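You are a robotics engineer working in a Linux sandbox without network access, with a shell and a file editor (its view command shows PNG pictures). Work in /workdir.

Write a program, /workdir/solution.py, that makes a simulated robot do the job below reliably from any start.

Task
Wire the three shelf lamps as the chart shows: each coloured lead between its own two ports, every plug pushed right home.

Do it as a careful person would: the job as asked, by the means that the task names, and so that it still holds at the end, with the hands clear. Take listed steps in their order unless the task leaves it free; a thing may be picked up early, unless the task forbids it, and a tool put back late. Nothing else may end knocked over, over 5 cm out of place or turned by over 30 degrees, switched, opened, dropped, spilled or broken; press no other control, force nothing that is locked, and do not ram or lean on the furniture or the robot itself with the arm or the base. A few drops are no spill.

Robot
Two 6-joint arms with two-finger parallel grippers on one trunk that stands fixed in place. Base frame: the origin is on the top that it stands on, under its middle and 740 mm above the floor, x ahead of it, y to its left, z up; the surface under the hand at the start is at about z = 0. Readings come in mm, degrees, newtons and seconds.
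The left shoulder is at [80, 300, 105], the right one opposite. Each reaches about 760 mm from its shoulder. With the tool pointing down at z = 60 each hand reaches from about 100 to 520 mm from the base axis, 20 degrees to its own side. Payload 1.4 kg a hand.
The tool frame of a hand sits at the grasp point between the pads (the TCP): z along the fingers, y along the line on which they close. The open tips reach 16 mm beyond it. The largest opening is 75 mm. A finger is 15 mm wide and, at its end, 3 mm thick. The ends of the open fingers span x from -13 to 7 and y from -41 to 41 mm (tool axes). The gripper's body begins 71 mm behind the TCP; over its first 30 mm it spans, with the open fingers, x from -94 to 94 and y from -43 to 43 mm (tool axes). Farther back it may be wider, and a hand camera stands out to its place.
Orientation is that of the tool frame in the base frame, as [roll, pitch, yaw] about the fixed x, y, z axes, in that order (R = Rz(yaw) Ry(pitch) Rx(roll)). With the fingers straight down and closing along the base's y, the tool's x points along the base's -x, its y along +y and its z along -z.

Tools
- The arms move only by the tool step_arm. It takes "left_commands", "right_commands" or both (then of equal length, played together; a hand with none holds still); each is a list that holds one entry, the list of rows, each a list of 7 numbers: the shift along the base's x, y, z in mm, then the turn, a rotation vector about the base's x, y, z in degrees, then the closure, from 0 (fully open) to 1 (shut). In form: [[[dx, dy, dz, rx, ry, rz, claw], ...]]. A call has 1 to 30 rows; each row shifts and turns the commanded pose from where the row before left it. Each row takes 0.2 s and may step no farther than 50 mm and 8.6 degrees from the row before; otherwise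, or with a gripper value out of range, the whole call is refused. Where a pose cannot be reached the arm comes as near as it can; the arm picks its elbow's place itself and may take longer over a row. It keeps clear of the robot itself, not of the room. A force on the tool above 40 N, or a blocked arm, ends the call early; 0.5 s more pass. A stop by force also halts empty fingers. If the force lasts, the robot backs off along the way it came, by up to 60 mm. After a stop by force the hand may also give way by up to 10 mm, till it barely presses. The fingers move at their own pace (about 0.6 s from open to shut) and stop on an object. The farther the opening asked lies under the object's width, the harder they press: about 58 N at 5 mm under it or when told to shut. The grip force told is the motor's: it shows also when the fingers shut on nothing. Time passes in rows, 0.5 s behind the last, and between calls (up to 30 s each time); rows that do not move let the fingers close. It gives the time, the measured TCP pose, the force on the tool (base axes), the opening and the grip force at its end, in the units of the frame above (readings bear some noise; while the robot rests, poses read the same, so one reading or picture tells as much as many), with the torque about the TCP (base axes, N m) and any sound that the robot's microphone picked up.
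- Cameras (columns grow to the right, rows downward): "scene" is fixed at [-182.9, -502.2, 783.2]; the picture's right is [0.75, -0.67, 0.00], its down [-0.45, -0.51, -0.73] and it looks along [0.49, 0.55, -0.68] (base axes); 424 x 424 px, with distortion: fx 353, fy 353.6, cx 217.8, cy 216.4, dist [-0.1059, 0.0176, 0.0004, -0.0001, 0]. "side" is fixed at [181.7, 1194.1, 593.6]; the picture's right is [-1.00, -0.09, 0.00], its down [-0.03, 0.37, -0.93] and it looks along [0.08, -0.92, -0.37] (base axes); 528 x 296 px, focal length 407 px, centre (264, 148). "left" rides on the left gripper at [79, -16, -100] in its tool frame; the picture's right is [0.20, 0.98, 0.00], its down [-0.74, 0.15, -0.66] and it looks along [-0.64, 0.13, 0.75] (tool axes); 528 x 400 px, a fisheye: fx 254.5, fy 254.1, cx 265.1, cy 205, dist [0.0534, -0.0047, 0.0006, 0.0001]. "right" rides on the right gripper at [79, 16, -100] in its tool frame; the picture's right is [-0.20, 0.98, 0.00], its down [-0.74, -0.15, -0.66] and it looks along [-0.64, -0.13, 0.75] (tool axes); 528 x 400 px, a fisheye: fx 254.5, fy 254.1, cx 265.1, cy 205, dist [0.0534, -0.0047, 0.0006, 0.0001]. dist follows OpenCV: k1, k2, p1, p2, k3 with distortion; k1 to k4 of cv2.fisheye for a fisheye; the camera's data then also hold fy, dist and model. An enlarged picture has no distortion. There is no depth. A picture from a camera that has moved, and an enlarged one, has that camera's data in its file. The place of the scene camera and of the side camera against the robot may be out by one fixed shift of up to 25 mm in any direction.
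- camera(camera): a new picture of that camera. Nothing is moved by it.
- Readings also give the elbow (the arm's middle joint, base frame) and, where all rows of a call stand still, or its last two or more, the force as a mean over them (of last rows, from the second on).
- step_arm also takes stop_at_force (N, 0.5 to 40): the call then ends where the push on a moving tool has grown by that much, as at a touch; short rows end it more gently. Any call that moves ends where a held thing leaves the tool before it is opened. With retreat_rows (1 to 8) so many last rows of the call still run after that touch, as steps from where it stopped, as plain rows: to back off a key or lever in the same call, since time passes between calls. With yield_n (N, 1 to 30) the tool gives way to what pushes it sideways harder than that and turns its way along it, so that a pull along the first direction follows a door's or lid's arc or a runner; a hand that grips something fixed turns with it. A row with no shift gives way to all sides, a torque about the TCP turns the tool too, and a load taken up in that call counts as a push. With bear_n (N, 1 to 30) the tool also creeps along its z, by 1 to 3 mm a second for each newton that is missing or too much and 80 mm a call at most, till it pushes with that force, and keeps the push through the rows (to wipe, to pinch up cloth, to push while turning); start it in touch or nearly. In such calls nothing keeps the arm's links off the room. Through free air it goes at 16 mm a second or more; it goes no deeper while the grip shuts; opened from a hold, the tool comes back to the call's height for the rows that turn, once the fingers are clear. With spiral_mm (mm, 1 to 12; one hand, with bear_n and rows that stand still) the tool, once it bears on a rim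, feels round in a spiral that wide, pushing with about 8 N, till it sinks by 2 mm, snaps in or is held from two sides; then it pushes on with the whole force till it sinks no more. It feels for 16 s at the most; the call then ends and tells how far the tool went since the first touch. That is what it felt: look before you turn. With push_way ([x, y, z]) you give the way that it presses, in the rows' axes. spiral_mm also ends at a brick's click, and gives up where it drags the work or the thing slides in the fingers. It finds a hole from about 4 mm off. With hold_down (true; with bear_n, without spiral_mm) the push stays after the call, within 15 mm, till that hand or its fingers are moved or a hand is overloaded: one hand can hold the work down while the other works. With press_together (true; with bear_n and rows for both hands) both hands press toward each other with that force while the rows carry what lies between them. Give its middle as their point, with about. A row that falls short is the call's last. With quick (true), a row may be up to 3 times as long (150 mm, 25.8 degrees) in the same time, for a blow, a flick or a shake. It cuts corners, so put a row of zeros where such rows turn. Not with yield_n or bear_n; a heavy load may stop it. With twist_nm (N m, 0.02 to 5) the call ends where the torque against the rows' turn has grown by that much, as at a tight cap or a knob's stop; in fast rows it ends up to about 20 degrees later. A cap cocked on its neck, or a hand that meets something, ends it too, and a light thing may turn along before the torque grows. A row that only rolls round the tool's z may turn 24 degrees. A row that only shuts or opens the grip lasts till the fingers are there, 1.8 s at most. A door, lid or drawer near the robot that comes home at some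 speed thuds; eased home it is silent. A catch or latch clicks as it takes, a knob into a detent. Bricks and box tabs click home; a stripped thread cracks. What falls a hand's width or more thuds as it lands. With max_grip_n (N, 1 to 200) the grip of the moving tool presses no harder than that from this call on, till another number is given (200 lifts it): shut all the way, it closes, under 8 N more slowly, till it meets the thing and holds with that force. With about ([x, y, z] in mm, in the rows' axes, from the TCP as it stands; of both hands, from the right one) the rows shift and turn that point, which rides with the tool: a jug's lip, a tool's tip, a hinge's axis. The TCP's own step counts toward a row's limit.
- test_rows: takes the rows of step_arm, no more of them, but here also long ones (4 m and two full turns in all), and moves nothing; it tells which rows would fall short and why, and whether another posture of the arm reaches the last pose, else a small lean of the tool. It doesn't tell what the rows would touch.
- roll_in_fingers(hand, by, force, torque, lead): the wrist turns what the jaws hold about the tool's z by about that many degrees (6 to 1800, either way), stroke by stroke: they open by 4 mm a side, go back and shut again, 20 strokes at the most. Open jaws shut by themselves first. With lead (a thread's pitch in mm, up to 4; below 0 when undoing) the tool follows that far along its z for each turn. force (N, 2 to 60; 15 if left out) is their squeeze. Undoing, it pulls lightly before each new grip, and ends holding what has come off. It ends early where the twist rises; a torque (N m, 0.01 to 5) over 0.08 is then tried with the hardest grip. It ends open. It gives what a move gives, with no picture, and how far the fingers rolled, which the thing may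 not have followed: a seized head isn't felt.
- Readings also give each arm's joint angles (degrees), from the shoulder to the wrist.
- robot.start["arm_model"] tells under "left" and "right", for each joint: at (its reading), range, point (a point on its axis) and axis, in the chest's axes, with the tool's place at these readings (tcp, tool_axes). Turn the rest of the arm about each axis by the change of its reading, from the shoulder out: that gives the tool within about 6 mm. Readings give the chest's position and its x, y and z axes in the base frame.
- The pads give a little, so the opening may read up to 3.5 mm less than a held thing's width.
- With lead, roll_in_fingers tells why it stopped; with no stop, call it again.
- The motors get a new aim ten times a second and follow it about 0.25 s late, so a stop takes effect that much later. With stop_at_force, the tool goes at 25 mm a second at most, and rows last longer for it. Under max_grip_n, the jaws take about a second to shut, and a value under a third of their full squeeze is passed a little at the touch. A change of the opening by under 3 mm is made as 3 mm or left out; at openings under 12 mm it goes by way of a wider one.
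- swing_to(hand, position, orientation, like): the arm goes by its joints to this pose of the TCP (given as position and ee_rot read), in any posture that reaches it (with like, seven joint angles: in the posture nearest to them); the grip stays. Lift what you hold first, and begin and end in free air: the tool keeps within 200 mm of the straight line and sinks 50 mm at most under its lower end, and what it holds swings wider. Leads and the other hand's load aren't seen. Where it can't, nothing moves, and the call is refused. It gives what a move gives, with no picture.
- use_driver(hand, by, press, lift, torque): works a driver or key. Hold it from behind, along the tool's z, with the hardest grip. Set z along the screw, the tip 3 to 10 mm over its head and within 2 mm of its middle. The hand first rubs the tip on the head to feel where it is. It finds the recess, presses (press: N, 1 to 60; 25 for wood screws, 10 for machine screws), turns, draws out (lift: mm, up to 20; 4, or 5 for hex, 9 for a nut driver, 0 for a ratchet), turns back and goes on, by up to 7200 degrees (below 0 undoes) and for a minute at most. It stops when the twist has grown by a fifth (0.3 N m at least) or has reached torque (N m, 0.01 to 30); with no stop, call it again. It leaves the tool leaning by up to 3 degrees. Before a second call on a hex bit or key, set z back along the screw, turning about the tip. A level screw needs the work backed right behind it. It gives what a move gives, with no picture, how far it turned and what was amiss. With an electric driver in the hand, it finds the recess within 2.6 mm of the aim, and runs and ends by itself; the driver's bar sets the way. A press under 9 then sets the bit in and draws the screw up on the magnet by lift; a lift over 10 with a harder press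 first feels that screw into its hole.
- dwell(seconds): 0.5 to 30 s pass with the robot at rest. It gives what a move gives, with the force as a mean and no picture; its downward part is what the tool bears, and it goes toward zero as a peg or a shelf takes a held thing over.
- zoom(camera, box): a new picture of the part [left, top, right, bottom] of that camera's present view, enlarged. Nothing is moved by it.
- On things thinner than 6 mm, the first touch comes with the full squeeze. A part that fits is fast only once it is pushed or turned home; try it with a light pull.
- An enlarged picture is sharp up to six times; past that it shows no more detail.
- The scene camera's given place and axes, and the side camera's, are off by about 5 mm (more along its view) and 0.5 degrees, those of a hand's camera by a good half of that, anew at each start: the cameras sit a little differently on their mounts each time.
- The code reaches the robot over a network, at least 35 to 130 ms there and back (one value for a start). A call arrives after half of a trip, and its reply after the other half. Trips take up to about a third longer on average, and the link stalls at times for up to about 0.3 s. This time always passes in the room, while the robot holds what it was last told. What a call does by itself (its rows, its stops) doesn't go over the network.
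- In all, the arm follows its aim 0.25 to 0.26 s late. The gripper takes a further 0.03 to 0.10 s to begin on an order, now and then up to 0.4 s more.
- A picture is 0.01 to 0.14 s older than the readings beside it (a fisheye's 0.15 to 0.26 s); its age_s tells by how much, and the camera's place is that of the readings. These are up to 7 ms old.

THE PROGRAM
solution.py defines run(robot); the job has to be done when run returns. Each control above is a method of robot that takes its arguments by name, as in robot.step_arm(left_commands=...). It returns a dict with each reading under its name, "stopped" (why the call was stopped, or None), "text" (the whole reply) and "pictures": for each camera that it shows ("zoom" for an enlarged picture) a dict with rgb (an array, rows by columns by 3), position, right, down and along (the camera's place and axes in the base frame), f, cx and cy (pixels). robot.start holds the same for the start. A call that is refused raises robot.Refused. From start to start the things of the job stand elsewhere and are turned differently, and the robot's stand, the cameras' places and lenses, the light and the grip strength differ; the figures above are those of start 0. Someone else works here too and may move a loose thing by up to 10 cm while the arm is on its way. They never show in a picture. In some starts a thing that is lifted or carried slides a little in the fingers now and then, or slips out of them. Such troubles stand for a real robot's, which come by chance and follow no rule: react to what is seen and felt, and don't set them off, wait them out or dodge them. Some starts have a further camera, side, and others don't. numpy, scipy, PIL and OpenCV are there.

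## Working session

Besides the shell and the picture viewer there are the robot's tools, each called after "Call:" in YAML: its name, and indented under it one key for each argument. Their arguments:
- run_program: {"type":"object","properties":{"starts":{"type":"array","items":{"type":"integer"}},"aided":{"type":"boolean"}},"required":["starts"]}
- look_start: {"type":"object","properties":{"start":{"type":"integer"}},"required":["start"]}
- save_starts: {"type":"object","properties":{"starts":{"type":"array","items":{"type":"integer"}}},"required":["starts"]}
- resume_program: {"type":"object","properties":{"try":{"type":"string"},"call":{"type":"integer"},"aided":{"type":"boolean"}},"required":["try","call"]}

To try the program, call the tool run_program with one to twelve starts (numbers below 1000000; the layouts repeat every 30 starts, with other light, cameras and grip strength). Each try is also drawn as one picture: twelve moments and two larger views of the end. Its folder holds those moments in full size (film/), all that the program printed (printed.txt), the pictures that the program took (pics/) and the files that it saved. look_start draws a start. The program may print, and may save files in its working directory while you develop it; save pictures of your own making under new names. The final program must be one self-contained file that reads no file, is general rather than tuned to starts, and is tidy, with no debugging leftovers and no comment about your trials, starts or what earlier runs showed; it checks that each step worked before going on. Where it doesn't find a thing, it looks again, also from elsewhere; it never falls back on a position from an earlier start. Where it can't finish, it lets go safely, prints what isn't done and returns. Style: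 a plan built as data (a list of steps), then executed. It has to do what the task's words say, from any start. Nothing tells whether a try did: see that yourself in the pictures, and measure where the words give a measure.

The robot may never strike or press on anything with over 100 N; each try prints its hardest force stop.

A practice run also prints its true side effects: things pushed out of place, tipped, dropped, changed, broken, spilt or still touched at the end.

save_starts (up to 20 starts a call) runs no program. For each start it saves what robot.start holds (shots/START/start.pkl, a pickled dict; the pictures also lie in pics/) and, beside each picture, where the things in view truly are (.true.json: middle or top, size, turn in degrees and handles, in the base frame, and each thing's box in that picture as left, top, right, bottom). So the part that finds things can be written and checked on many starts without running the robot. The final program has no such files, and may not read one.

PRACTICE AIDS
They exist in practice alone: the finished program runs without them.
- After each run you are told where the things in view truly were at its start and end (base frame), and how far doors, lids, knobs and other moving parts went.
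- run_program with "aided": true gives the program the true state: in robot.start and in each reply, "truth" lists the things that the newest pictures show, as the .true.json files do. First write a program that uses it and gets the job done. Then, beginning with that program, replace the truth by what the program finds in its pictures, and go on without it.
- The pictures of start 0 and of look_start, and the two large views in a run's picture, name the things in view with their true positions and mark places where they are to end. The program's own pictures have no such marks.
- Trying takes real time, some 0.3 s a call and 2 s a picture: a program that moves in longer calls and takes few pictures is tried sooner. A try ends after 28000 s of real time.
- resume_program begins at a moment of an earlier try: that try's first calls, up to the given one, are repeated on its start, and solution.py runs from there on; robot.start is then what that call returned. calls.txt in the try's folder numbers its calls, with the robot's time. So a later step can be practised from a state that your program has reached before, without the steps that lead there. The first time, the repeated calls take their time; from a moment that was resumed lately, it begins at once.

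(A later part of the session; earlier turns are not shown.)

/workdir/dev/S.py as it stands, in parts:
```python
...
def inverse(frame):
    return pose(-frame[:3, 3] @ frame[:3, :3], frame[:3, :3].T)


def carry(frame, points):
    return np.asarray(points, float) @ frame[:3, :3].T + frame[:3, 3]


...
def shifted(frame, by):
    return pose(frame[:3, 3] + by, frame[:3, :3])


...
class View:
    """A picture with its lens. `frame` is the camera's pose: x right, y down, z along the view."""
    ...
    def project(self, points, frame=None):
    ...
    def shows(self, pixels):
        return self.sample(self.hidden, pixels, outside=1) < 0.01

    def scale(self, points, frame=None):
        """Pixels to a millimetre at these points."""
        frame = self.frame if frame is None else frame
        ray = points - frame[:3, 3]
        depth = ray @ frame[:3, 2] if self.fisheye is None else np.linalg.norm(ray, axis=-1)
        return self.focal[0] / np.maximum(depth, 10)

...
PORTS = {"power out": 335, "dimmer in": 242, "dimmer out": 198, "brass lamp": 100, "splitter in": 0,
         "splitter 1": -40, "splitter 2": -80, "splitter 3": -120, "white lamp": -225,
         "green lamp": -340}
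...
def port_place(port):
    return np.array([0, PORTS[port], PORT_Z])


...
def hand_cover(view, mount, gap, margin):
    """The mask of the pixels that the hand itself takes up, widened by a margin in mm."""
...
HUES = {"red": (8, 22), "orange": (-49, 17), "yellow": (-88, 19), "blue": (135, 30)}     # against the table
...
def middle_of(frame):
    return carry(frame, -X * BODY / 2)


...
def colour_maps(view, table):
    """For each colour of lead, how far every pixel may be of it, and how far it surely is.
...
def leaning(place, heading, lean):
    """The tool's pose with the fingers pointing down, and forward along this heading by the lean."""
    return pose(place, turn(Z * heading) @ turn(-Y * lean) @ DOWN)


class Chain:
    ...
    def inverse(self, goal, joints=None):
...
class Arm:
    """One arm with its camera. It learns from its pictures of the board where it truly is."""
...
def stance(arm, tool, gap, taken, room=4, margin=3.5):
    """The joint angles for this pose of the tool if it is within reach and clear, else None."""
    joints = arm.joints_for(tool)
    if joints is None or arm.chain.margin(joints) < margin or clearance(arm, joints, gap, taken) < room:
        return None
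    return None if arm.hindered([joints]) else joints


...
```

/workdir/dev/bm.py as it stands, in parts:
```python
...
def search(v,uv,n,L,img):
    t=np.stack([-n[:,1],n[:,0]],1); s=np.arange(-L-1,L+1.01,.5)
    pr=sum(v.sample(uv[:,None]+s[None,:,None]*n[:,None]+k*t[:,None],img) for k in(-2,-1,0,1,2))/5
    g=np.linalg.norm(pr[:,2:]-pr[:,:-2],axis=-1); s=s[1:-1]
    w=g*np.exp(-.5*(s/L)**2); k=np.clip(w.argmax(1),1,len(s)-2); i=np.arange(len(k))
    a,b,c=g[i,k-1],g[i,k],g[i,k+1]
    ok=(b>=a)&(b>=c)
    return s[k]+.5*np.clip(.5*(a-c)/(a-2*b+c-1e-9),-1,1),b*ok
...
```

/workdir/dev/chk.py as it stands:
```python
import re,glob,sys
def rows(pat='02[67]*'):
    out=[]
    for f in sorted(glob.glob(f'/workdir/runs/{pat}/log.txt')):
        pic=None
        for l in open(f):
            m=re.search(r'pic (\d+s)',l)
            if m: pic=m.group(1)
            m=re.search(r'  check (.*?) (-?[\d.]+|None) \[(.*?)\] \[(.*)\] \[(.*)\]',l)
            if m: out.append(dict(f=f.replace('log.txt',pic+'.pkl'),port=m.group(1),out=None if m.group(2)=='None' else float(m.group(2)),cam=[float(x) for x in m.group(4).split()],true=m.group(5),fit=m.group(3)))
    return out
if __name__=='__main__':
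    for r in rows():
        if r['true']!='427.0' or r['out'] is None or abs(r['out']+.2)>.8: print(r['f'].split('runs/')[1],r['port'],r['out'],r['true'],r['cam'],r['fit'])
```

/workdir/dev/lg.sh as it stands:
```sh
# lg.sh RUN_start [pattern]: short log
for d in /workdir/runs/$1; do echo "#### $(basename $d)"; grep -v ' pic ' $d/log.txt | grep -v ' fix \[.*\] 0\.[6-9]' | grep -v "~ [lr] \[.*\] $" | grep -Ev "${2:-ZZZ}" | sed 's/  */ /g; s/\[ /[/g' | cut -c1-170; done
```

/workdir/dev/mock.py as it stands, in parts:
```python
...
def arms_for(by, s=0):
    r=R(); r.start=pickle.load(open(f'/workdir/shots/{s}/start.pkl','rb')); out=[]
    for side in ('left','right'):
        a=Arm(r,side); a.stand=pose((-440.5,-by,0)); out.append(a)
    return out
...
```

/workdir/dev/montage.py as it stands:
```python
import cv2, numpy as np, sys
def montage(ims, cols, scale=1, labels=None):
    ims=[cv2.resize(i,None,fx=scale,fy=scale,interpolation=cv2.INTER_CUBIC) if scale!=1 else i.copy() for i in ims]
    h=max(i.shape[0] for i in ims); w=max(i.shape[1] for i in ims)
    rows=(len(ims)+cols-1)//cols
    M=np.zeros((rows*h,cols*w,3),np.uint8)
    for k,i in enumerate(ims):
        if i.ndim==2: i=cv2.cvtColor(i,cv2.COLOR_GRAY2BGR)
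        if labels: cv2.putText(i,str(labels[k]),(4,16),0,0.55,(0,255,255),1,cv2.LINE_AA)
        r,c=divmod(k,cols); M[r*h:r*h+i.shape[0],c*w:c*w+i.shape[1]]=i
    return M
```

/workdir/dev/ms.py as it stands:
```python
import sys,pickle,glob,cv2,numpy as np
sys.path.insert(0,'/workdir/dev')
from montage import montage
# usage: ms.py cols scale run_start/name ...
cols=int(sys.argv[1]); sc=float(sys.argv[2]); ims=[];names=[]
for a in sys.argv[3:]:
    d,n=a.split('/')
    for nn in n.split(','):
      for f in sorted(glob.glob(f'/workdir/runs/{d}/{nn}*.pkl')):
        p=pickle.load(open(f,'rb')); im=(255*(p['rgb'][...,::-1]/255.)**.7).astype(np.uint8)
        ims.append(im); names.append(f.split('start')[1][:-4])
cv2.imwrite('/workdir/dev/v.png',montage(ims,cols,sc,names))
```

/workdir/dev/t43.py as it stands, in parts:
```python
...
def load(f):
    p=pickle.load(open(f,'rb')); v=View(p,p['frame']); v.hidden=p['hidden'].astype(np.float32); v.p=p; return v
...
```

View /workdir/dev/v.png

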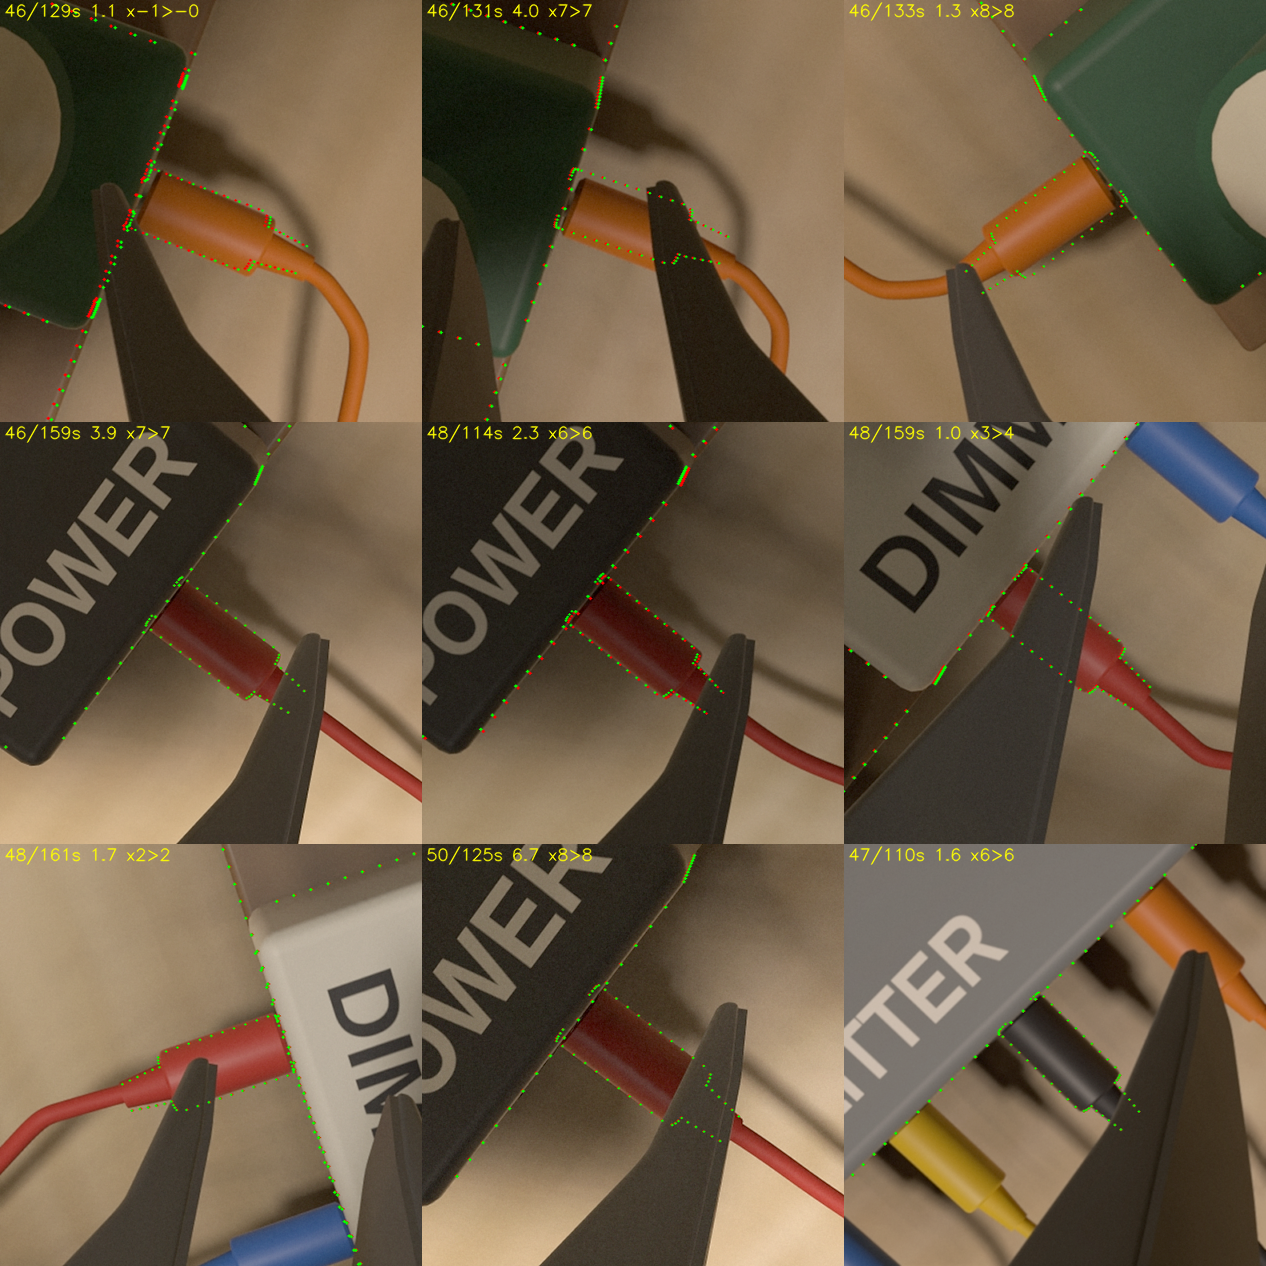

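```bash
cd /workdir/dev; cat > t44.py <<'EOF'
from u import *
from chk import rows
R=rows(sys.argv[1]); out=[]
for r in R:
    p=pickle.load(open(r['f'],'rb')); v=View(p,p['frame']); v.hidden=p['hidden'].astype(np.float32)
    pts=port_place(r['port'])+np.array([(x,y,0) for x in (-5,-15,-26,-34,-40) for y in (-9,0,9)])
    r['clear']=v.shows(v.project(pts)).all()
for t in sorted({r['true'] for r in R}):
    a=np.array([r['out'] for r in R if r['true']==t and r['out'] is not None and r['clear']]); print(t,len(a),a.mean().round(2),a.std().round(2),np.sort(a))
EOF
python t44.py '028*'; cat > t41.py <<'EOF'
from mock import *
S.Arm.hindered=lambda s,p:False
for by in (-75,25,125):
    arms=arms_for(by)
    for port in PORTS:
        res=[]
        for arm,z in product(arms,(300,260,220)):
            ok=[]
            for heading,lean,back in product((90,-90,120,-120,150,-150,60,-60),(-35,-20,0),(0,60,120,180)):
                tool=leaning((0,0,0),heading,lean); cam=tool@arm.mount
                tool=shifted(tool,np.array([0,PORTS[port]-back*np.sign(heading),z])-cam[:3,3])
                across, down, along = carry(inverse(tool@arm.mount), port_place(port)-X*np.array([[0],[40]])).T
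                if not ((-0.7 * along < down) & (down < -0.22 * along) & (abs(across) < 0.5 * along)).all(): continue
                if stance(arm,tool,20,set(),10,6) is not None: ok.append((heading,lean,back))
            if ok: res.append(f'{arm.side[0]}{z}:{len(ok)} {sorted({o[0] for o in ok})}')
        print(by,port,*res)
EOF
python t41.py
```

```text
425.0 2 1.62 0.12 [1.5  1.75]
426.0 5 0.18 0.23 [-0.1  -0.06  0.19  0.44  0.44]
427.0 47 -0.14 0.33 [-0.77 -0.7  -0.69 -0.62 -0.57 -0.55 -0.53 -0.51 -0.49 -0.49 -0.45 -0.43 -0.43 -0.36 -0.36 -0.35 -0.34 -0.3  -0.3  -0.25 -0.22 -0.21 -0.18 -0.15 -0.11 -0.01 -0.01  0.01  0.03  0.04  0.05  0.07  0.08
  0.08  0.08  0.09  0.11  0.14  0.19  0.19  0.22  0.22  0.33  0.41  0.44  0.47  0.47]
-75 power out l300:1 [120] l260:2 [-120, 120] l220:5 [-120, 90, 120]
-75 dimmer in l260:1 [90] l220:3 [-120, 90]
-75 dimmer out l300:1 [-150] l260:2 [-150, 90] l220:2 [90]
-75 brass lamp l300:1 [90] l260:1 [90] l220:1 [90]
-75 splitter in r300:1 [-90] r260:2 [-90, 150] r220:2 [-90, 150]
-75 splitter 1 r300:1 [150] r260:2 [-90, 150] r220:1 [-90]
-75 splitter 2 r300:1 [150] r260:2 [-90, 150] r220:3 [-90, 120]
-75 splitter 3 r260:1 [-90] r220:3 [-90, 120]
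-75 white lamp r300:2 [-120, 120] r260:2 [-120, 120] r220:4 [-120, -90, 120]
-75 green lamp r260:1 [-120] r220:2 [-120]
25 power out l300:1 [-120] l260:2 [-120, 120] l220:6 [-120, -90, 90, 120]
25 dimmer in l300:1 [120] l260:2 [-120, 120] l220:4 [-120, 90, 120]
25 dimmer out l260:2 [-120, 90] l220:3 [-120, 90]
25 brass lamp l300:1 [-150] l260:2 [-150, 90] l220:2 [90]
25 splitter in l300:1 [90] l260:1 [90]
25 splitter 1
25 splitter 2 r300:1 [-90] r260:2 [-90, 150] r220:1 [150]
25 splitter 3 r260:2 [-90, 150] r220:2 [-90, 150]
25 white lamp r260:1 [-90] r220:3 [-90, 120]
25 green lamp r300:2 [-120, 120] r260:2 [-120, 120] r220:5 [-120, -90, 120]
125 power out l300:1 [150] l260:1 [-90] l220:3 [-90, 120]
125 dimmer in l300:1 [-120] l260:2 [-120, 120] l220:4 [-90, 90, 120]
125 dimmer out l300:2 [-120, 120] l260:2 [-120, 120] l220:5 [-90, 90, 120]
125 brass lamp l260:2 [-120, 90] l220:4 [-120, 90]
125 splitter in l300:1 [-150] l260:2 [-150, 90] l220:1 [90]
125 splitter 1 l300:1 [90] l260:2 [-150, 90] l220:1 [-150]
125 splitter 2 l300:1 [90] l260:2 [-150, 90] l220:1 [-150]
125 splitter 3
125 white lamp r260:2 [-90, 150] r220:1 [-90]
125 green lamp r260:2 [-90, 120] r220:4 [-90, 120]
```

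```bash
cd /workdir; sh dev/lg.sh 028_start46 'test|seen|fix' | awk '$1>=465 && $1<=790' | sed 's/; the commanded.*//' | cut -c1-130
```

```text
 465 c269 ~ r [-19.7 -84.2 47.3] F [-29.1, -7.8, -1.7] ['heard: snap']
 467 c270 pressed [1.3 -80.2 33.3] True 0 24
 470 c272 == put a yellow plug into splitter 1
 473 c276 top [-66.5 -177.5] -20 0.97 683 1959
 473 c276 pinch Pinch(along=16, gap=28.0, tips=2.5, side=0) 0.0 0.0
 473 c276 grasp ('right', (Pinch(along=16, gap=28.0, tips=2.5, side=0), 35, 0, True))
 479 c279 hover [-0.6 0.7 0. 0. -0. 1.3] 0.98
 492 c284 down [2.1 -0.3 -0.3]
 492 c285 between [0.4 0.1 2.4 -0.1 -6.3 1.1] 0.8
 494 c286 shut 11.6
 494 c286 draw out [-18.9 6.7 0. ]
 497 c289 hold [1.7 -0.4 -3.5 -0. 6.6 -0.4] 0.77 0
 504 c294 hold [0.7 -0.2 0.7 -0. -2.8 0. ] 0.9 0
 509 c295 line [2. -16.2 2. ]
 511 c296 line [-0.8 -11.1 0.4]
 514 c297 line [-1.6 -7.9 -0.7]
 516 c298 line [-2.1 -6.4 -1.2]
 519 c299 line [-5.6 -4.3 -3.2]
 522 c300 line [-2.5 -3.2 -0.6]
 525 c301 touch [-2.6 -8.4 -0.8]
 527 c304 hold [0.7 0. -0.4 -0. -0.6 0.6] 0.9 0
 531 c305 line [2. -12.1 -0.3]
 533 c306 line [-2. -9.2 -1.3]
 536 c307 line [-3.1 -7.4 -1.6]
 538 c308 line [-3. -5.9 -0.3]
 541 c309 line [-6.5 -5.9 -4.2]
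 544 c310 line [-3.2 -4.4 -0.5]
 547 c311 touch [-1.8 -8.8 1.8]
 549 c314 hold [-0.3 -0. 0. -0. -0.2 0.2] 0.86 0
 553 c315 line [0.9 -12.2 -1.7]
 555 c316 line [-1.8 -8.2 -1.6]
 558 c317 line [-2.1 -7.2 -0.4]
 561 c318 line [-2.8 -5.7 -0.2]
 563 c319 line [-2.5 -4.9 0.9]
 566 c320 line [-3. -3.9 0.5]
 569 c321 touch [-2.2 -9.6 -1.7]
 571 c324 hold [0.8 -0. -0.2 -0. -0. -0. ] 0.86 0
 575 c325 line [-0.7 -11.9 -1.3]
 578 c326 line [-0.7 -8.9 1. ]
 580 c327 line [-1.3 -7. 0.8]
 583 c328 line [-1.9 -6.1 -0. ]
 586 c329 line [-3.6 -6.1 -2.2]
 588 c330 line [-2.9 -3.9 -0.8]
 591 c331 touch [-1.1 -8.7 1.9]
 593 c334 hold [-0.5 -0.1 0.1 -0.1 2.4 -0.8] 0.86 0
 597 c335 line [-0.9 -13.5 -3. ]
 600 c336 line [-1.8 -9.7 -2.1]
 602 c337 line [-1.2 -7.3 -0.6]
 605 c338 line [-3.9 -6.6 -2.6]
 608 c339 line [-2.3 -5.2 0.9]
 610 c340 line [-1.9 -4.2 0.4]
 613 c341 touch [-1.6 -7.3 1.7]
 615 c344 hold [0.8 -0.1 -0.2 -0. -0.9 0.1] 0.82 0
 619 c345 line [-0.7 -10.8 -4.2]
 622 c346 line [0.2 -7.1 1.9]
 624 c347 line [-2.5 -6. -0.3]
 627 c348 line [-3.3 -4.2 -0.2]
 630 c349 line [-4.2 -4.4 -1.2]
 632 c350 line [-2.6 -2.4 1.6]
 635 c351 touch [-1.2 -9.2 1.6]
 635 c351 !! the yellow plug did not go into splitter 1
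 643 c355 plan splitter 1 white lamp
 643 c355 == put a yellow plug into splitter 1
 646 c359 top [-95.1 -265.8] -44 0.98 289 1055
 646 c359 pinch Pinch(along=16, gap=28.0, tips=2.5, side=0) 0.0 0.0
 646 c359 grasp ('right', (Pinch(along=16, gap=28.0, tips=2.5, side=0), 35, 0, True))
 651 c362 hover [-1. 0.4 0. 0. 0. -0.1] 0.99
 664 c367 down [1.3 -1.7 -0.5]
 664 c368 between [0.1 -0.2 -0. 0. 0.3 0. ] 0.93
 666 c369 shut 11.2
 667 c371 hold [1.7 -0.1 -0.2 -0. -0.5 0.3] 0.95 0
 674 c376 hold [0.3 -0.3 0.1 0. -1.3 -0.2] 0.95 0
 678 c377 line [3.1 -4.7 3.4]
 680 c378 line [-1.4 -1. 2.5]
 683 c379 line [-2.9 -0.2 0.4]
 686 c380 touch [-1.8 -2.2 0.4]
 688 c381 ~ r [-13.3 -44.1 47.7] F [-27.9, -7.9, -1.9] ['heard: snap']
 690 c382 pressed [2. -39.6 33.3] True 0 24
 693 c384 == put a yellow plug into white lamp
 704 c392 top [-54.5 -89.6] -34 0.88 1250 2713
 704 c392 pinch Pinch(along=20, gap=18, tips=2.5, side=20) 16.8 62.0
 704 c392 grasp ('right', (Pinch(along=20, gap=18, tips=2.5, side=20), 41, 0, True))
 708 c394 drag [-111.1 -49.5] 134 [-40. 69.3 0. ]
 735 c403 down [-0. 0.5 1.7]
 737 c404 shut 1.7
 749 c410 top [-58.4 -85.7] -31 0.0 1776 3740
 754 c413 top [-82.3 -30.3] -42 1.0 873 3020
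 754 c413 pinch Pinch(along=16, gap=28.0, tips=2.5, side=0) 0.0 0.0
 754 c413 grasp ('right', (Pinch(along=16, gap=28.0, tips=2.5, side=0), 35, 0, True))
 760 c416 hover [0.2 0.6 0. -0. 0. 0.5] 1.0
 774 c421 down [2.5 -1.1 -1. ]
 774 c422 between [1.2 0. -0.2 -0. 0. 1. ] 0.91
 776 c423 shut 11.2
 776 c423 draw out [-34.2 7.3 0. ]
 779 c426 hold [0.4 -0.4 0.9 0. -2. -0.5] 0.78 0
 785 c430 hold [1.2 0.1 -0.9 0. 0.8 0.4] 0.95 0
 789 c431 line [-1.1 -2. -0.5]
```

```bash
cd /workdir; sed 's/  */ /g; s/\[ /[/g' runs/028_start50/log.txt | grep -v " fix " | awk '$1>=240 && $1<=292' | cut -c1-130
```

```text
 242 c137 pic 043w
 242 c137 seen ora[-97.2 -55.5]-14/0.97 yel[-89.3 -281. ]7/0.96 ora[-71.3 50.1]-10/0.95 yel[-79.3 -368.9]12/0.78
 242 c138 pic 044t
 242 c138 top [-97. -55.3] -13 1.0 437 992
 242 c138 pinch Pinch(along=16, gap=18, tips=2.5, side=8) 12.5 63.5
 242 c138 grasp ('right', (Pinch(along=16, gap=18, tips=2.5, side=8), 35, 0, True))
 246 c140 pic 045w
 246 c141 pic 046v
 246 c141 hover [0.8 -0.9 0. 0. -0. 0.1] 0.88
 258 c145 down [1.2 -1.1 -2.3]
 259 c147 pic 047b
 270 c151 down [-0.7 -0.5 1. ]
 272 c153 pic 048b
 280 c157 down [-0.3 -1. 0.3]
 280 c158 pic 049g
 280 c158 between [0. 0. 0. 0. 0. 0.] 0.0
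 283 c159 shut 0.0
 283 c159 !! the fingers did not shut on the orange plug alone
 286 c161 plan splitter 1 white lamp green lamp splitter 3 splitter in dimmer out
 286 c161 == put a yellow plug into splitter 1
 289 c163 pic 050w
 289 c163 seen yel[-78.6 -369.4]7/0.98 yel[-89.7 -279.7]8/0.96
 289 c164 pic 051t
 289 c164 top [-89.5 -279.6] 8 0.97 0 0
 289 c164 pinch Pinch(along=16, gap=28.0, tips=2.5, side=0) 0.0 0.0
 289 c165 test 1 every row is in reach
 289 c166 test 1 every row is in reach
 289 c167 test 1 every row is in reach
 289 c167 grasp ('right', (Pinch(along=16, gap=28.0, tips=2.5, side=0), 35, 0, True))
 289 c168 test 1 every row is in reach
```

```bash
cd /workdir; grep " pic " runs/028_start46/log.txt | awk '$1>=470 && $1<=530 || $1>640 && $1<650' | tr -s ' ' | tr '\n' ';'; grep " ~ " runs/028_start46/log.txt | awk '$1>=497 && $1<=530' | tr -s ' '; python dev/ms.py 3 0.8 028_start46/08[1-9]t,08[1-9]h,088w 028_start50/044,047,048,049
```

```text
 473 c274 pic 083w; 473 c275 pic 084c; 473 c276 pic 085t; 479 c278 pic 086w; 479 c279 pic 087v; 492 c285 pic 088g; 497 c289 pic 089h; 504 c293 pic 090w; 504 c294 pic 091h; 527 c303 pic 092w; 527 c304 pic 093h; 646 c357 pic 102w; 646 c358 pic 103c; 646 c359 pic 104t;
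```

View /workdir/dev/v.png

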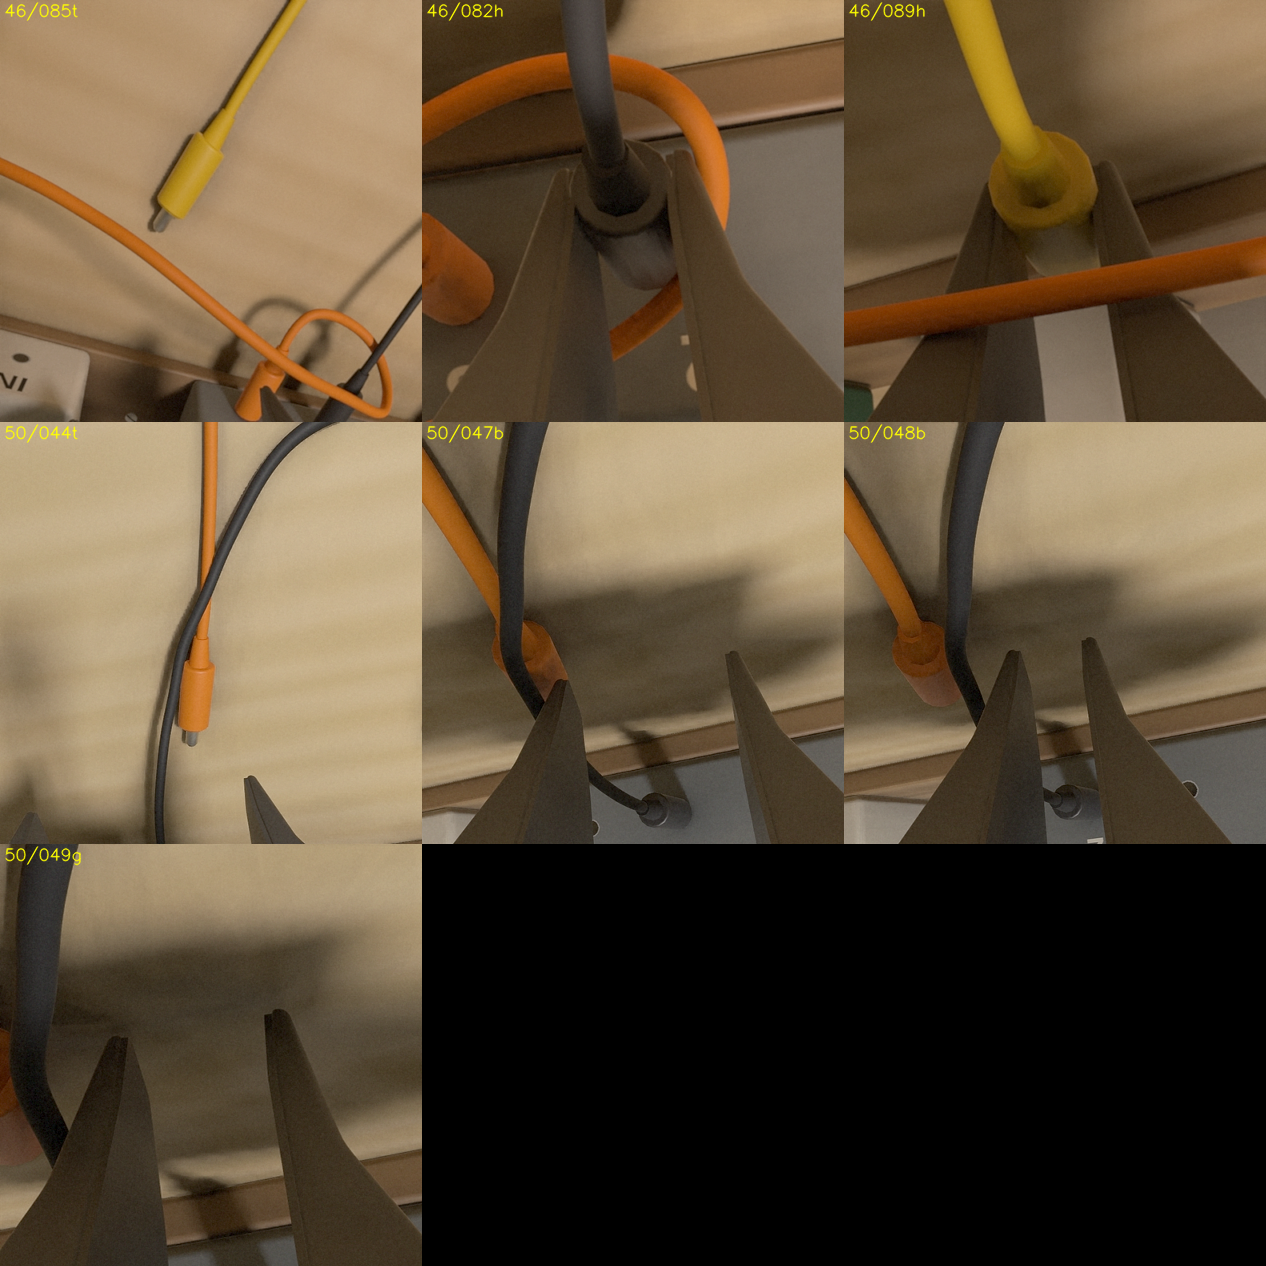

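```bash
cd /workdir/dev; cat > t45.py <<'EOF'
from u import *
from multiprocessing import Pool
def one(f):
    p=pickle.load(open(f,'rb')); v=View(p,p['frame']); v.hidden=p['hidden'].astype(np.float32)
    if 'table' not in p: return None
    m=colour_maps(v,p['table']); sc=v.scale(middle_of(p['plug']))
    inside=cv2.erode(hand_cover(v,p['mount'],12.8,0),np.ones((15,15)))>0
    return f.split('runs/')[1],p['colour'],{c:round((m[c][...,1]>.5)[inside].sum()/sc**2,1) for c in HUES if c!=p['colour']}
R=[r for r in Pool(2).map(one,sorted(glob.glob('/workdir/runs/02[678]*/*h.pkl'))) if r]
print(len(R))
for r in R:
    if max(r[2].values())>2: print(r[0],r[1],{k:float(x) for k,x in r[2].items() if x>2})
EOF
python t45.py; cd ..; python - <<'EOF'
import glob,re,numpy as np
for f in sorted(glob.glob('runs/02[678]*/log.txt')):
    L=[]
    for l in open(f):
        m=re.search(r'  line \[(.*)\]',l)
        if m: L.append([float(x) for x in m.group(1).split()])
        m=re.search(r'  touch \[(.*)\]',l)
        if m:
            if len(L)>=5 or np.hypot(*L[0][1:])>7: print(f[5:-8],l.split()[0],[round(float(np.hypot(*x[1:])),1) for x in L],m.group(1))
            L=[]
EOF
```

```text
449
026_start0/015h.pkl red {'orange': 8.8}
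026_start0/023h.pkl red {'yellow': 7.6}
026_start0/025h.pkl red {'orange': 2.2}
026_start0/031h.pkl orange {'red': 5.9}
026_start0/033h.pkl orange {'red': 4.6, 'yellow': 16.3}
026_start0/039h.pkl orange {'red': 11.7, 'yellow': 19.2}
026_start0/041h.pkl orange {'red': 4.7}
026_start0/052h.pkl black {'orange': 20.7, 'yellow': 9.6}
026_start0/058h.pkl black {'yellow': 2.3}
026_start0/074h.pkl yellow {'orange': 69.4}
026_start0/076h.pkl yellow {'orange': 22.4}
026_start0/084h.pkl yellow {'orange': 21.9}
026_start0/086h.pkl yellow {'orange': 59.0}
026_start11/017h.pkl orange {'yellow': 2.2}
026_start11/025h.pkl orange {'red': 3.6}
026_start11/027h.pkl orange {'red': 2.1}
026_start11/034h.pkl red {'orange': 32.1, 'yellow': 4.0}
026_start11/036h.pkl red {'orange': 4.2}
026_start11/044h.pkl red {'orange': 10.7}
026_start11/046h.pkl red {'orange': 13.6}
026_start11/054h.pkl black {'orange': 4.1, 'yellow': 2.5}
026_start11/071h.pkl blue {'red': 4.3, 'orange': 27.4}
026_start11/073h.pkl blue {'orange': 3.6}
026_start11/097h.pkl blue {'orange': 3.0}
026_start11/105h.pkl yellow {'orange': 12.3}
026_start11/107h.pkl yellow {'orange': 3.0}
026_start11/113h.pkl yellow {'orange': 6.0}
026_start11/115h.pkl yellow {'orange': 8.2}
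026_start2/015h.pkl orange {'red': 5.6}
026_start2/025h.pkl orange {'red': 7.6}
026_start2/027h.pkl orange {'red': 5.5}
026_start2/036h.pkl red {'orange': 8.3}
026_start2/062h.pkl black {'orange': 7.4, 'yellow': 5.8}
026_start2/081h.pkl black {'orange': 4.1}
026_start2/129h.pkl yellow {'orange': 28.2}
026_start2/131h.pkl yellow {'orange': 4.3}
026_start2/137h.pkl yellow {'orange': 10.8}
026_start2/139h.pkl yellow {'orange': 29.4}
026_start2/141h.pkl yellow {'orange': 20.8}
026_start2/143h.pkl yellow {'orange': 20.5}
026_start2/145h.pkl yellow {'orange': 20.9}
026_start2/147h.pkl yellow {'orange': 19.4}
026_start2/149h.pkl yellow {'orange': 24.5}
026_start2/156h.pkl yellow {'orange': 10.5}
026_start2/158h.pkl yellow {'orange': 15.2}
026_start3/016h.pkl orange {'red': 4.5}
026_start3/026h.pkl orange {'red': 8.3, 'yellow': 5.3}
026_start3/028h.pkl orange {'red': 4.4}
026_start3/053h.pkl red {'orange': 19.2}
026_start3/061h.pkl red {'orange': 5.1}
026_start3/063h.pkl red {'orange': 2.7}
026_start3/069h.pkl black {'orange': 89.6}
026_start3/071h.pkl black {'orange': 6.6}
026_start3/073h.pkl black {'orange': 9.3, 'yellow': 2.3}
026_start3/075h.pkl black {'orange': 31.3, 'yellow': 2.7}
026_start3/081h.pkl yellow {'orange': 36.7}
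026_start3/083h.pkl yellow {'orange': 4.0}
026_start3/091h.pkl yellow {'orange': 15.4}
026_start3/093h.pkl yellow {'orange': 38.2}
026_start3/108h.pkl black {'orange': 3.2, 'yellow': 4.1}
026_start3/110h.pkl black {'orange': 15.7, 'yellow': 8.9}
026_start3/121h.pkl black {'orange': 6.8}
026_start4/016h.pkl red {'orange': 55.7}
026_start4/026h.pkl red {'orange': 3.3}
026_start4/032h.pkl black {'orange': 14.8}
026_start4/034h.pkl black {'orange': 9.9, 'yellow': 7.2}
026_start4/051h.pkl yellow {'orange': 42.4}
026_start4/053h.pkl yellow {'orange': 3.0}
026_start4/059h.pkl yellow {'orange': 9.7}
026_start4/061h.pkl yellow {'orange': 10.3}
026_start4/068h.pkl orange {'yellow': 3.1}
026_start4/085h.pkl orange {'red': 6.6}
026_start4/110h.pkl blue {'red': 2.5}
026_start4/123h.pkl orange {'red': 3.6}
026_start4/130h.pkl orange {'blue': 2.3}
026_start4/141h.pkl orange {'red': 3.0}
026_start4/145h.pkl orange {'red': 2.9}
026_start4/152h.pkl orange {'red': 6.0, 'yellow': 7.6}
026_start4/154h.pkl orange {'red': 2.5}
026_start5/016h.pkl red {'orange': 9.4}
026_start5/024h.pkl red {'orange': 3.0}
026_start5/026h.pkl red {'orange': 5.5}
026_start5/032h.pkl black {'orange': 31.1}
026_start5/034h.pkl black {'orange': 8.9, 'yellow': 4.4}
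026_start5/050h.pkl yellow {'orange': 15.0}
026_start5/052h.pkl yellow {'orange': 6.6}
026_start5/058h.pkl yellow {'orange': 4.3}
026_start5/060h.pkl yellow {'orange': 22.5}
026_start5/075h.pkl orange {'red': 7.2}
026_start5/077h.pkl orange {'red': 5.6}
027_start10/025h.pkl orange {'red': 3.7}
027_start10/027h.pkl orange {'red': 2.5}
027_start10/034h.pkl blue {'orange': 2.3}
027_start10/036h.pkl blue {'orange': 2.7}
027_start10/044h.pkl blue {'orange': 2.3}
027_start10/055h.pkl red {'orange': 6.6}
027_start10/062h.pkl red {'orange': 4.1}
027_start10/064h.pkl red {'orange': 2.5}
027_start10/078h.pkl red {'orange': 3.2}
027_start10/086h.pkl black {'orange': 2.9, 'yellow': 3.9}
027_start10/092h.pkl black {'orange': 2.9}
027_start10/114h.pkl yellow {'orange': 27.4}
027_start10/116h.pkl yellow {'orange': 2.9}
027_start10/126h.pkl yellow {'orange': 4.7}
027_start10/128h.pkl yellow {'orange': 11.9}
027_start12/016h.pkl red {'orange': 10.0, 'yellow': 5.5}
027_start12/032h.pkl yellow {'orange': 13.1}
027_start12/034h.pkl yellow {'orange': 11.8}
027_start12/040h.pkl yellow {'orange': 10.0}
027_start12/042h.pkl yellow {'orange': 12.2}
027_start12/044h.pkl yellow {'orange': 24.9}
027_start12/050h.pkl orange {'red': 5.2}
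027_start12/052h.pkl orange {'red': 2.9}
027_start12/060h.pkl orange {'red': 6.1}
027_start12/062h.pkl orange {'red': 2.7}
027_start12/076h.pkl black {'orange': 6.6, 'yellow': 27.9}
027_start12/078h.pkl black {'orange': 18.6, 'yellow': 8.1}
027_start12/087h.pkl black {'orange': 3.0}
027_start12/099h.pkl blue {'red': 3.5}
027_start12/100h.pkl blue {'red': 6.2}
027_start12/133h.pkl blue {'orange': 9.2, 'yellow': 7.6}
027_start13/015h.pkl orange {'red': 3.2}
027_start13/025h.pkl orange {'red': 4.1}
027_start13/027h.pkl orange {'red': 2.8}
027_start13/033h.pkl blue {'orange': 2.7}
027_start13/049h.pkl red {'orange': 2.7}
027_start13/065h.pkl red {'blue': 2.9}
027_start13/067h.pkl red {'orange': 3.3}
027_start13/081h.pkl black {'orange': 2.7}
027_start13/083h.pkl black {'orange': 3.6, 'yellow': 4.4}
027_start13/095h.pkl black {'orange': 4.2}
027_start13/103h.pkl yellow {'orange': 12.0}
027_start13/105h.pkl yellow {'orange': 2.8}
027_start13/111h.pkl yellow {'orange': 7.5}
027_start13/113h.pkl yellow {'orange': 13.5}
027_start14/015h.pkl orange {'red': 2.8}
027_start14/025h.pkl orange {'red': 7.2, 'yellow': 10.8}
027_start14/027h.pkl orange {'red': 5.0}
027_start14/033h.pkl red {'orange': 35.0}
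027_start14/055h.pkl black {'yellow': 4.2}
027_start14/073h.pkl black {'orange': 3.8}
027_start14/089h.pkl blue {'red': 3.5, 'orange': 4.1}
027_start14/097h.pkl yellow {'orange': 51.7}
027_start14/105h.pkl yellow {'orange': 19.5}
027_start14/107h.pkl yellow {'orange': 34.6}
027_start14/109h.pkl yellow {'orange': 25.2}
027_start8/015h.pkl orange {'red': 8.7}
027_start8/023h.pkl orange {'red': 9.2}
027_start8/025h.pkl orange {'red': 5.1}
027_start8/031h.pkl blue {'orange': 3.0}
027_start8/051h.pkl blue {'orange': 2.2}
027_start8/059h.pkl red {'orange': 4.3}
027_start8/069h.pkl red {'blue': 4.8}
027_start8/082h.pkl black {'orange': 8.0}
027_start8/084h.pkl black {'orange': 2.3, 'yellow': 4.7}
027_start8/090h.pkl black {'orange': 3.9}
027_start8/098h.pkl yellow {'orange': 39.3}
027_start8/100h.pkl yellow {'orange': 4.1}
027_start8/106h.pkl yellow {'orange': 5.0}
027_start8/108h.pkl yellow {'orange': 55.7}
027_start9/015h.pkl orange {'red': 4.1}
027_start9/017h.pkl orange {'red': 3.2}
027_start9/025h.pkl orange {'red': 7.9}
027_start9/027h.pkl orange {'red': 4.3}
027_start9/033h.pkl red {'orange': 40.9}
027_start9/055h.pkl black {'orange': 3.3}
027_start9/057h.pkl black {'yellow': 3.3}
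027_start9/083h.pkl black {'orange': 3.2}
027_start9/125h.pkl blue {'orange': 3.2}
027_start9/144h.pkl yellow {'orange': 20.0}
027_start9/146h.pkl yellow {'orange': 2.3}
027_start9/154h.pkl yellow {'orange': 5.2}
027_start9/156h.pkl yellow {'orange': 35.7}
028_start45/015h.pkl red {'orange': 28.0}
028_start45/023h.pkl red {'orange': 25.2, 'yellow': 3.8}
028_start45/025h.pkl red {'orange': 5.5}
028_start45/033h.pkl black {'orange': 5.9, 'yellow': 4.0}
028_start45/047h.pkl yellow {'orange': 23.0}
028_start45/049h.pkl yellow {'orange': 11.1}
028_start45/055h.pkl yellow {'orange': 13.3}
028_start45/057h.pkl yellow {'orange': 37.3}
028_start45/064h.pkl orange {'red': 7.3, 'yellow': 8.5}
028_start45/071h.pkl orange {'red': 11.5, 'yellow': 5.7}
028_start45/080h.pkl orange {'red': 7.7}
028_start45/082h.pkl orange {'red': 3.2}
028_start45/102h.pkl blue {'red': 48.2}
028_start45/103h.pkl blue {'red': 7.1}
028_start45/105h.pkl blue {'orange': 2.3}
028_start46/016h.pkl orange {'red': 4.0}
028_start46/026h.pkl orange {'red': 7.9}
028_start46/028h.pkl orange {'red': 2.8}
028_start46/034h.pkl blue {'orange': 3.3}
028_start46/051h.pkl red {'orange': 7.4}
028_start46/063h.pkl red {'orange': 3.6}
028_start46/070h.pkl black {'orange': 12.5}
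028_start46/072h.pkl black {'orange': 5.5, 'yellow': 4.7}
028_start46/080h.pkl black {'orange': 5.4}
028_start46/082h.pkl black {'orange': 6.0}
028_start46/089h.pkl yellow {'red': 5.3, 'orange': 161.5}
028_start46/091h.pkl yellow {'orange': 50.5}
028_start46/093h.pkl yellow {'orange': 60.8}
028_start46/095h.pkl yellow {'orange': 50.8}
028_start46/097h.pkl yellow {'orange': 52.1}
028_start46/099h.pkl yellow {'orange': 39.9}
028_start46/101h.pkl yellow {'orange': 51.5}
028_start46/108h.pkl yellow {'orange': 15.1}
028_start46/110h.pkl yellow {'orange': 10.5}
028_start46/125h.pkl yellow {'orange': 18.3}
028_start46/127h.pkl yellow {'orange': 96.2}
028_start47/016h.pkl red {'orange': 4.3, 'yellow': 4.0}
028_start47/026h.pkl red {'orange': 3.5}
028_start47/035h.pkl black {'orange': 5.5, 'yellow': 5.3}
028_start47/049h.pkl orange {'red': 8.1}
028_start47/051h.pkl orange {'red': 7.3}
028_start47/060h.pkl orange {'red': 14.3}
028_start47/062h.pkl orange {'red': 7.9}
028_start47/068h.pkl blue {'yellow': 2.7}
028_start47/089h.pkl yellow {'orange': 64.3}
028_start47/091h.pkl yellow {'orange': 2.7}
028_start47/101h.pkl yellow {'orange': 15.7}
028_start47/103h.pkl yellow {'orange': 26.9}
028_start48/015h.pkl orange {'red': 3.0}
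028_start48/017h.pkl orange {'red': 4.2}
028_start48/025h.pkl orange {'red': 9.2}
028_start48/027h.pkl orange {'red': 3.1}
028_start48/035h.pkl red {'orange': 9.4}
028_start48/037h.pkl red {'orange': 3.5}
028_start48/045h.pkl red {'orange': 7.1, 'yellow': 6.0}
028_start48/047h.pkl red {'orange': 10.6}
028_start48/053h.pkl black {'orange': 18.4}
028_start48/055h.pkl black {'orange': 14.9, 'yellow': 5.8}
028_start48/071h.pkl black {'orange': 29.8}
028_start48/077h.pkl yellow {'orange': 9.2}
028_start48/078h.pkl yellow {'orange': 13.2}
028_start48/080h.pkl yellow {'orange': 3.2}
028_start48/088h.pkl yellow {'orange': 4.2}
028_start48/090h.pkl yellow {'orange': 14.1}
028_start48/096h.pkl blue {'red': 8.5}
028_start48/098h.pkl blue {'orange': 4.3}
028_start48/106h.pkl blue {'orange': 8.6}
028_start48/108h.pkl blue {'orange': 2.1}
028_start49/015h.pkl black {'red': 12.6, 'orange': 19.3}
028_start49/017h.pkl black {'orange': 29.0, 'yellow': 3.7}
028_start49/031h.pkl yellow {'orange': 6.9}
028_start49/033h.pkl yellow {'orange': 4.4}
028_start49/039h.pkl yellow {'orange': 14.2}
028_start49/041h.pkl yellow {'orange': 7.2}
028_start49/043h.pkl yellow {'orange': 3.9}
028_start49/051h.pkl orange {'yellow': 8.4}
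028_start49/062h.pkl orange {'red': 7.6}
028_start49/064h.pkl orange {'red': 3.9}
028_start49/070h.pkl blue {'red': 2.2, 'orange': 4.5}
028_start49/072h.pkl blue {'orange': 7.3}
028_start49/078h.pkl blue {'orange': 9.1}
028_start49/080h.pkl blue {'orange': 20.5}
028_start49/086h.pkl red {'orange': 25.4}
028_start49/088h.pkl red {'orange': 4.6}
028_start49/094h.pkl red {'orange': 2.9}
028_start49/096h.pkl red {'orange': 10.0}
028_start50/015h.pkl red {'orange': 11.4, 'yellow': 5.0}
028_start50/026h.pkl red {'orange': 6.1}
028_start50/032h.pkl black {'orange': 24.5, 'yellow': 3.7}
028_start50/034h.pkl black {'orange': 17.1, 'yellow': 7.0}
028_start50/055h.pkl yellow {'orange': 3.5}
028_start50/057h.pkl yellow {'orange': 3.1}
028_start50/063h.pkl yellow {'orange': 3.4}
028_start50/088h.pkl orange {'red': 4.3}
028_start50/101h.pkl orange {'red': 5.9}
028_start50/103h.pkl orange {'red': 4.0}
028_start50/121h.pkl blue {'orange': 5.2}
028_start52/015h.pkl orange {'red': 3.8}
028_start52/017h.pkl orange {'red': 2.1}
028_start52/023h.pkl orange {'red': 10.2}
028_start52/025h.pkl orange {'red': 7.8}
028_start52/032h.pkl red {'orange': 13.7}
028_start52/040h.pkl red {'orange': 2.3}
028_start52/063h.pkl blue {'orange': 2.8}
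028_start52/074h.pkl black {'orange': 4.8, 'yellow': 5.7}
028_start52/096h.pkl yellow {'orange': 43.0}
028_start52/098h.pkl yellow {'orange': 4.4}
028_start52/104h.pkl yellow {'orange': 3.1}
028_start52/110h.pkl yellow {'orange': 13.3}
028_start52/112h.pkl yellow {'orange': 19.5}
026_start0 339 [7.4, 0.6] -3.   1.8 -3.4
026_start0 562 [5.6, 2.2, 1.1, 5.0, 1.2] -3.3  0.7  0.9
026_start11 389 [6.9, 3.3, 1.7, 1.3, 1.1] -1.9  2.1 -0.4
026_start11 571 [7.8, 2.3, 0.5] -2.7 -2.7  1. 
026_start11 623 [3.3, 1.8, 1.8, 1.7, 1.1] -1.1 -2.9 -0.6
026_start2 764 [8.3, 2.7, 3.7, 2.7, 0.9] -3.4  0.6  3.8
026_start2 819 [4.7, 2.6, 2.5, 1.4, 0.5] -2.   1.3  1.9
026_start2 850 [5.6, 3.2, 3.3, 3.0, 2.0, 1.2] -1.5  1.8  5.5
026_start3 394 [1.1, 4.9, 1.6, 2.2, 1.6, 0.8] -10.8   0.2   0.8
026_start3 416 [8.9, 5.0, 4.6, 1.3, 0.3] -5.9  3.5  5.1
026_start3 707 [7.1, 5.5, 3.1, 0.5] -3.3  0.9  0.1
026_start4 196 [3.3, 2.2, 1.7, 2.1, 0.9] -0.9  3.9  0. 
026_start4 281 [3.2, 2.7, 1.5, 1.6, 0.6] -1.6 -4.1 -0. 
026_start4 581 [10.8, 2.2, 2.1, 1.3] -4.6  3.3 -1. 
026_start4 682 [8.5, 3.3, 1.3, 0.7] -2.5  2.   0.9
026_start4 952 [2.0, 2.1, 2.0, 2.0, 0.9] -1.3 -2.3  0.3
027_start10 148 [2.7, 2.2, 1.8, 1.6, 1.7, 0.8] -3.1 -1.   1. 
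027_start10 204 [5.7, 1.8, 4.5, 3.8, 1.3] -2.1  3.9  0.1
027_start10 404 [2.6, 1.8, 2.5, 2.7, 0.6] -3.8  0.7  0.3
027_start10 457 [8.9, 3.5, 1.8, 0.3] -2.6 -2.5 -0.3
027_start10 517 [7.1, 2.8, 0.9] -3.2 -1.9  0.3
027_start10 653 [6.2, 2.5, 1.9, 1.3, 2.5, 0.4] -0.8 -3.  -0. 
027_start12 100 [4.6, 1.1, 1.4, 2.1, 2.1, 0.6] -4.1 -0.7  1.3
027_start12 243 [7.7, 1.9, 1.7, 1.6, 2.2, 1.8] -4.5  0.5 -1.9
027_start12 439 [8.1, 1.9, 0.8] -2.9  3.1  0. 
027_start12 503 [7.3, 3.2, 0.6] -2.6 -2.4 -0.3
027_start12 738 [8.2, 3.4, 1.7, 2.0, 1.3] -2.7  3.1  0.2
027_start14 144 [2.5, 3.1, 1.2, 1.6, 0.1] -2.6 -2.4  1.1
027_start14 318 [9.1, 4.1, 1.0] -0.2 -4.3  1.2
027_start14 522 [5.0, 2.8, 2.2, 1.8, 1.7, 0.4] -3.6 -3.6  0.9
027_start14 632 [7.1, 2.8, 2.2, 0.2] -0.1 -4.2  0.2
027_start14 689 [7.2, 4.7, 3.0, 1.9, 0.9] -7.7 -0.4 -4.4
027_start8 652 [1.2, 1.5, 1.2, 2.2, 1.9, 0.6] -2.6 -2.1  0.5
027_start9 382 [1.9, 3.4, 0.9, 0.7, 0.9] -2.9 -2.5  2.1
028_start45 94 [1.4, 1.3, 1.0, 2.1, 0.3] -4.2  0.5  1.6
028_start45 510 [8.2, 2.8, 2.5, 0.1] -1.6  2.4  0.8
028_start46 463 [7.5, 2.9, 2.9, 1.1] -2.7 -2.3  0.1
028_start46 525 [16.3, 11.1, 7.9, 6.5, 5.4, 3.3] -2.6 -8.4 -0.8
028_start46 547 [12.1, 9.3, 7.6, 5.9, 7.2, 4.4] -1.8 -8.8  1.8
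028_start46 569 [12.3, 8.4, 7.2, 5.7, 5.0, 3.9] -2.2 -9.6 -1.7
028_start46 591 [12.0, 9.0, 7.0, 6.1, 6.5, 4.0] -1.1 -8.7  1.9
028_start46 613 [13.8, 9.9, 7.3, 7.1, 5.3, 4.2] -1.6 -7.3  1.7
028_start46 635 [11.6, 7.3, 6.0, 4.2, 4.6, 2.9] -1.2 -9.2  1.6
028_start46 803 [2.1, 3.8, 1.1, 1.8, 0.8] -1.9 -2.1  1.1
028_start48 425 [13.0, 2.2, 1.8, 1.5, 0.3] -4.6 -1.  -0.1
028_start48 488 [10.5, 3.2, 2.1, 0.2] -2.6 -0.8  0.6
028_start48 560 [8.9, 2.1, 2.1, 1.8, 0.7] -2.5 -2.2  0.6
028_start48 658 [1.8, 1.4, 1.5, 1.4, 0.9] -3.5 -0.4 -0.5
028_start49 413 [1.6, 3.3, 3.3, 1.8, 1.0] -1.7  2.9 -0. 
028_start49 470 [3.1, 0.5, 1.8, 1.7, 1.1] -1.   2.7  0. 
028_start50 600 [3.6, 1.8, 4.1, 2.5, 1.2] -2.9 -0.1 -0.1
028_start52 193 [0.4, 2.0, 1.8, 1.6, 1.7, 2.1] -3.   0.1  0.1
028_start52 470 [8.6, 3.8, 2.1, 0.4] -2.7 -0.8  0.8
028_start52 564 [3.6, 1.6, 2.1, 1.7, 2.0, 2.2] -2.5  1.7  1.2
028_start52 648 [6.6, 1.8, 1.6, 1.4, 0.5] -2.9 -1.4 -0.5
```

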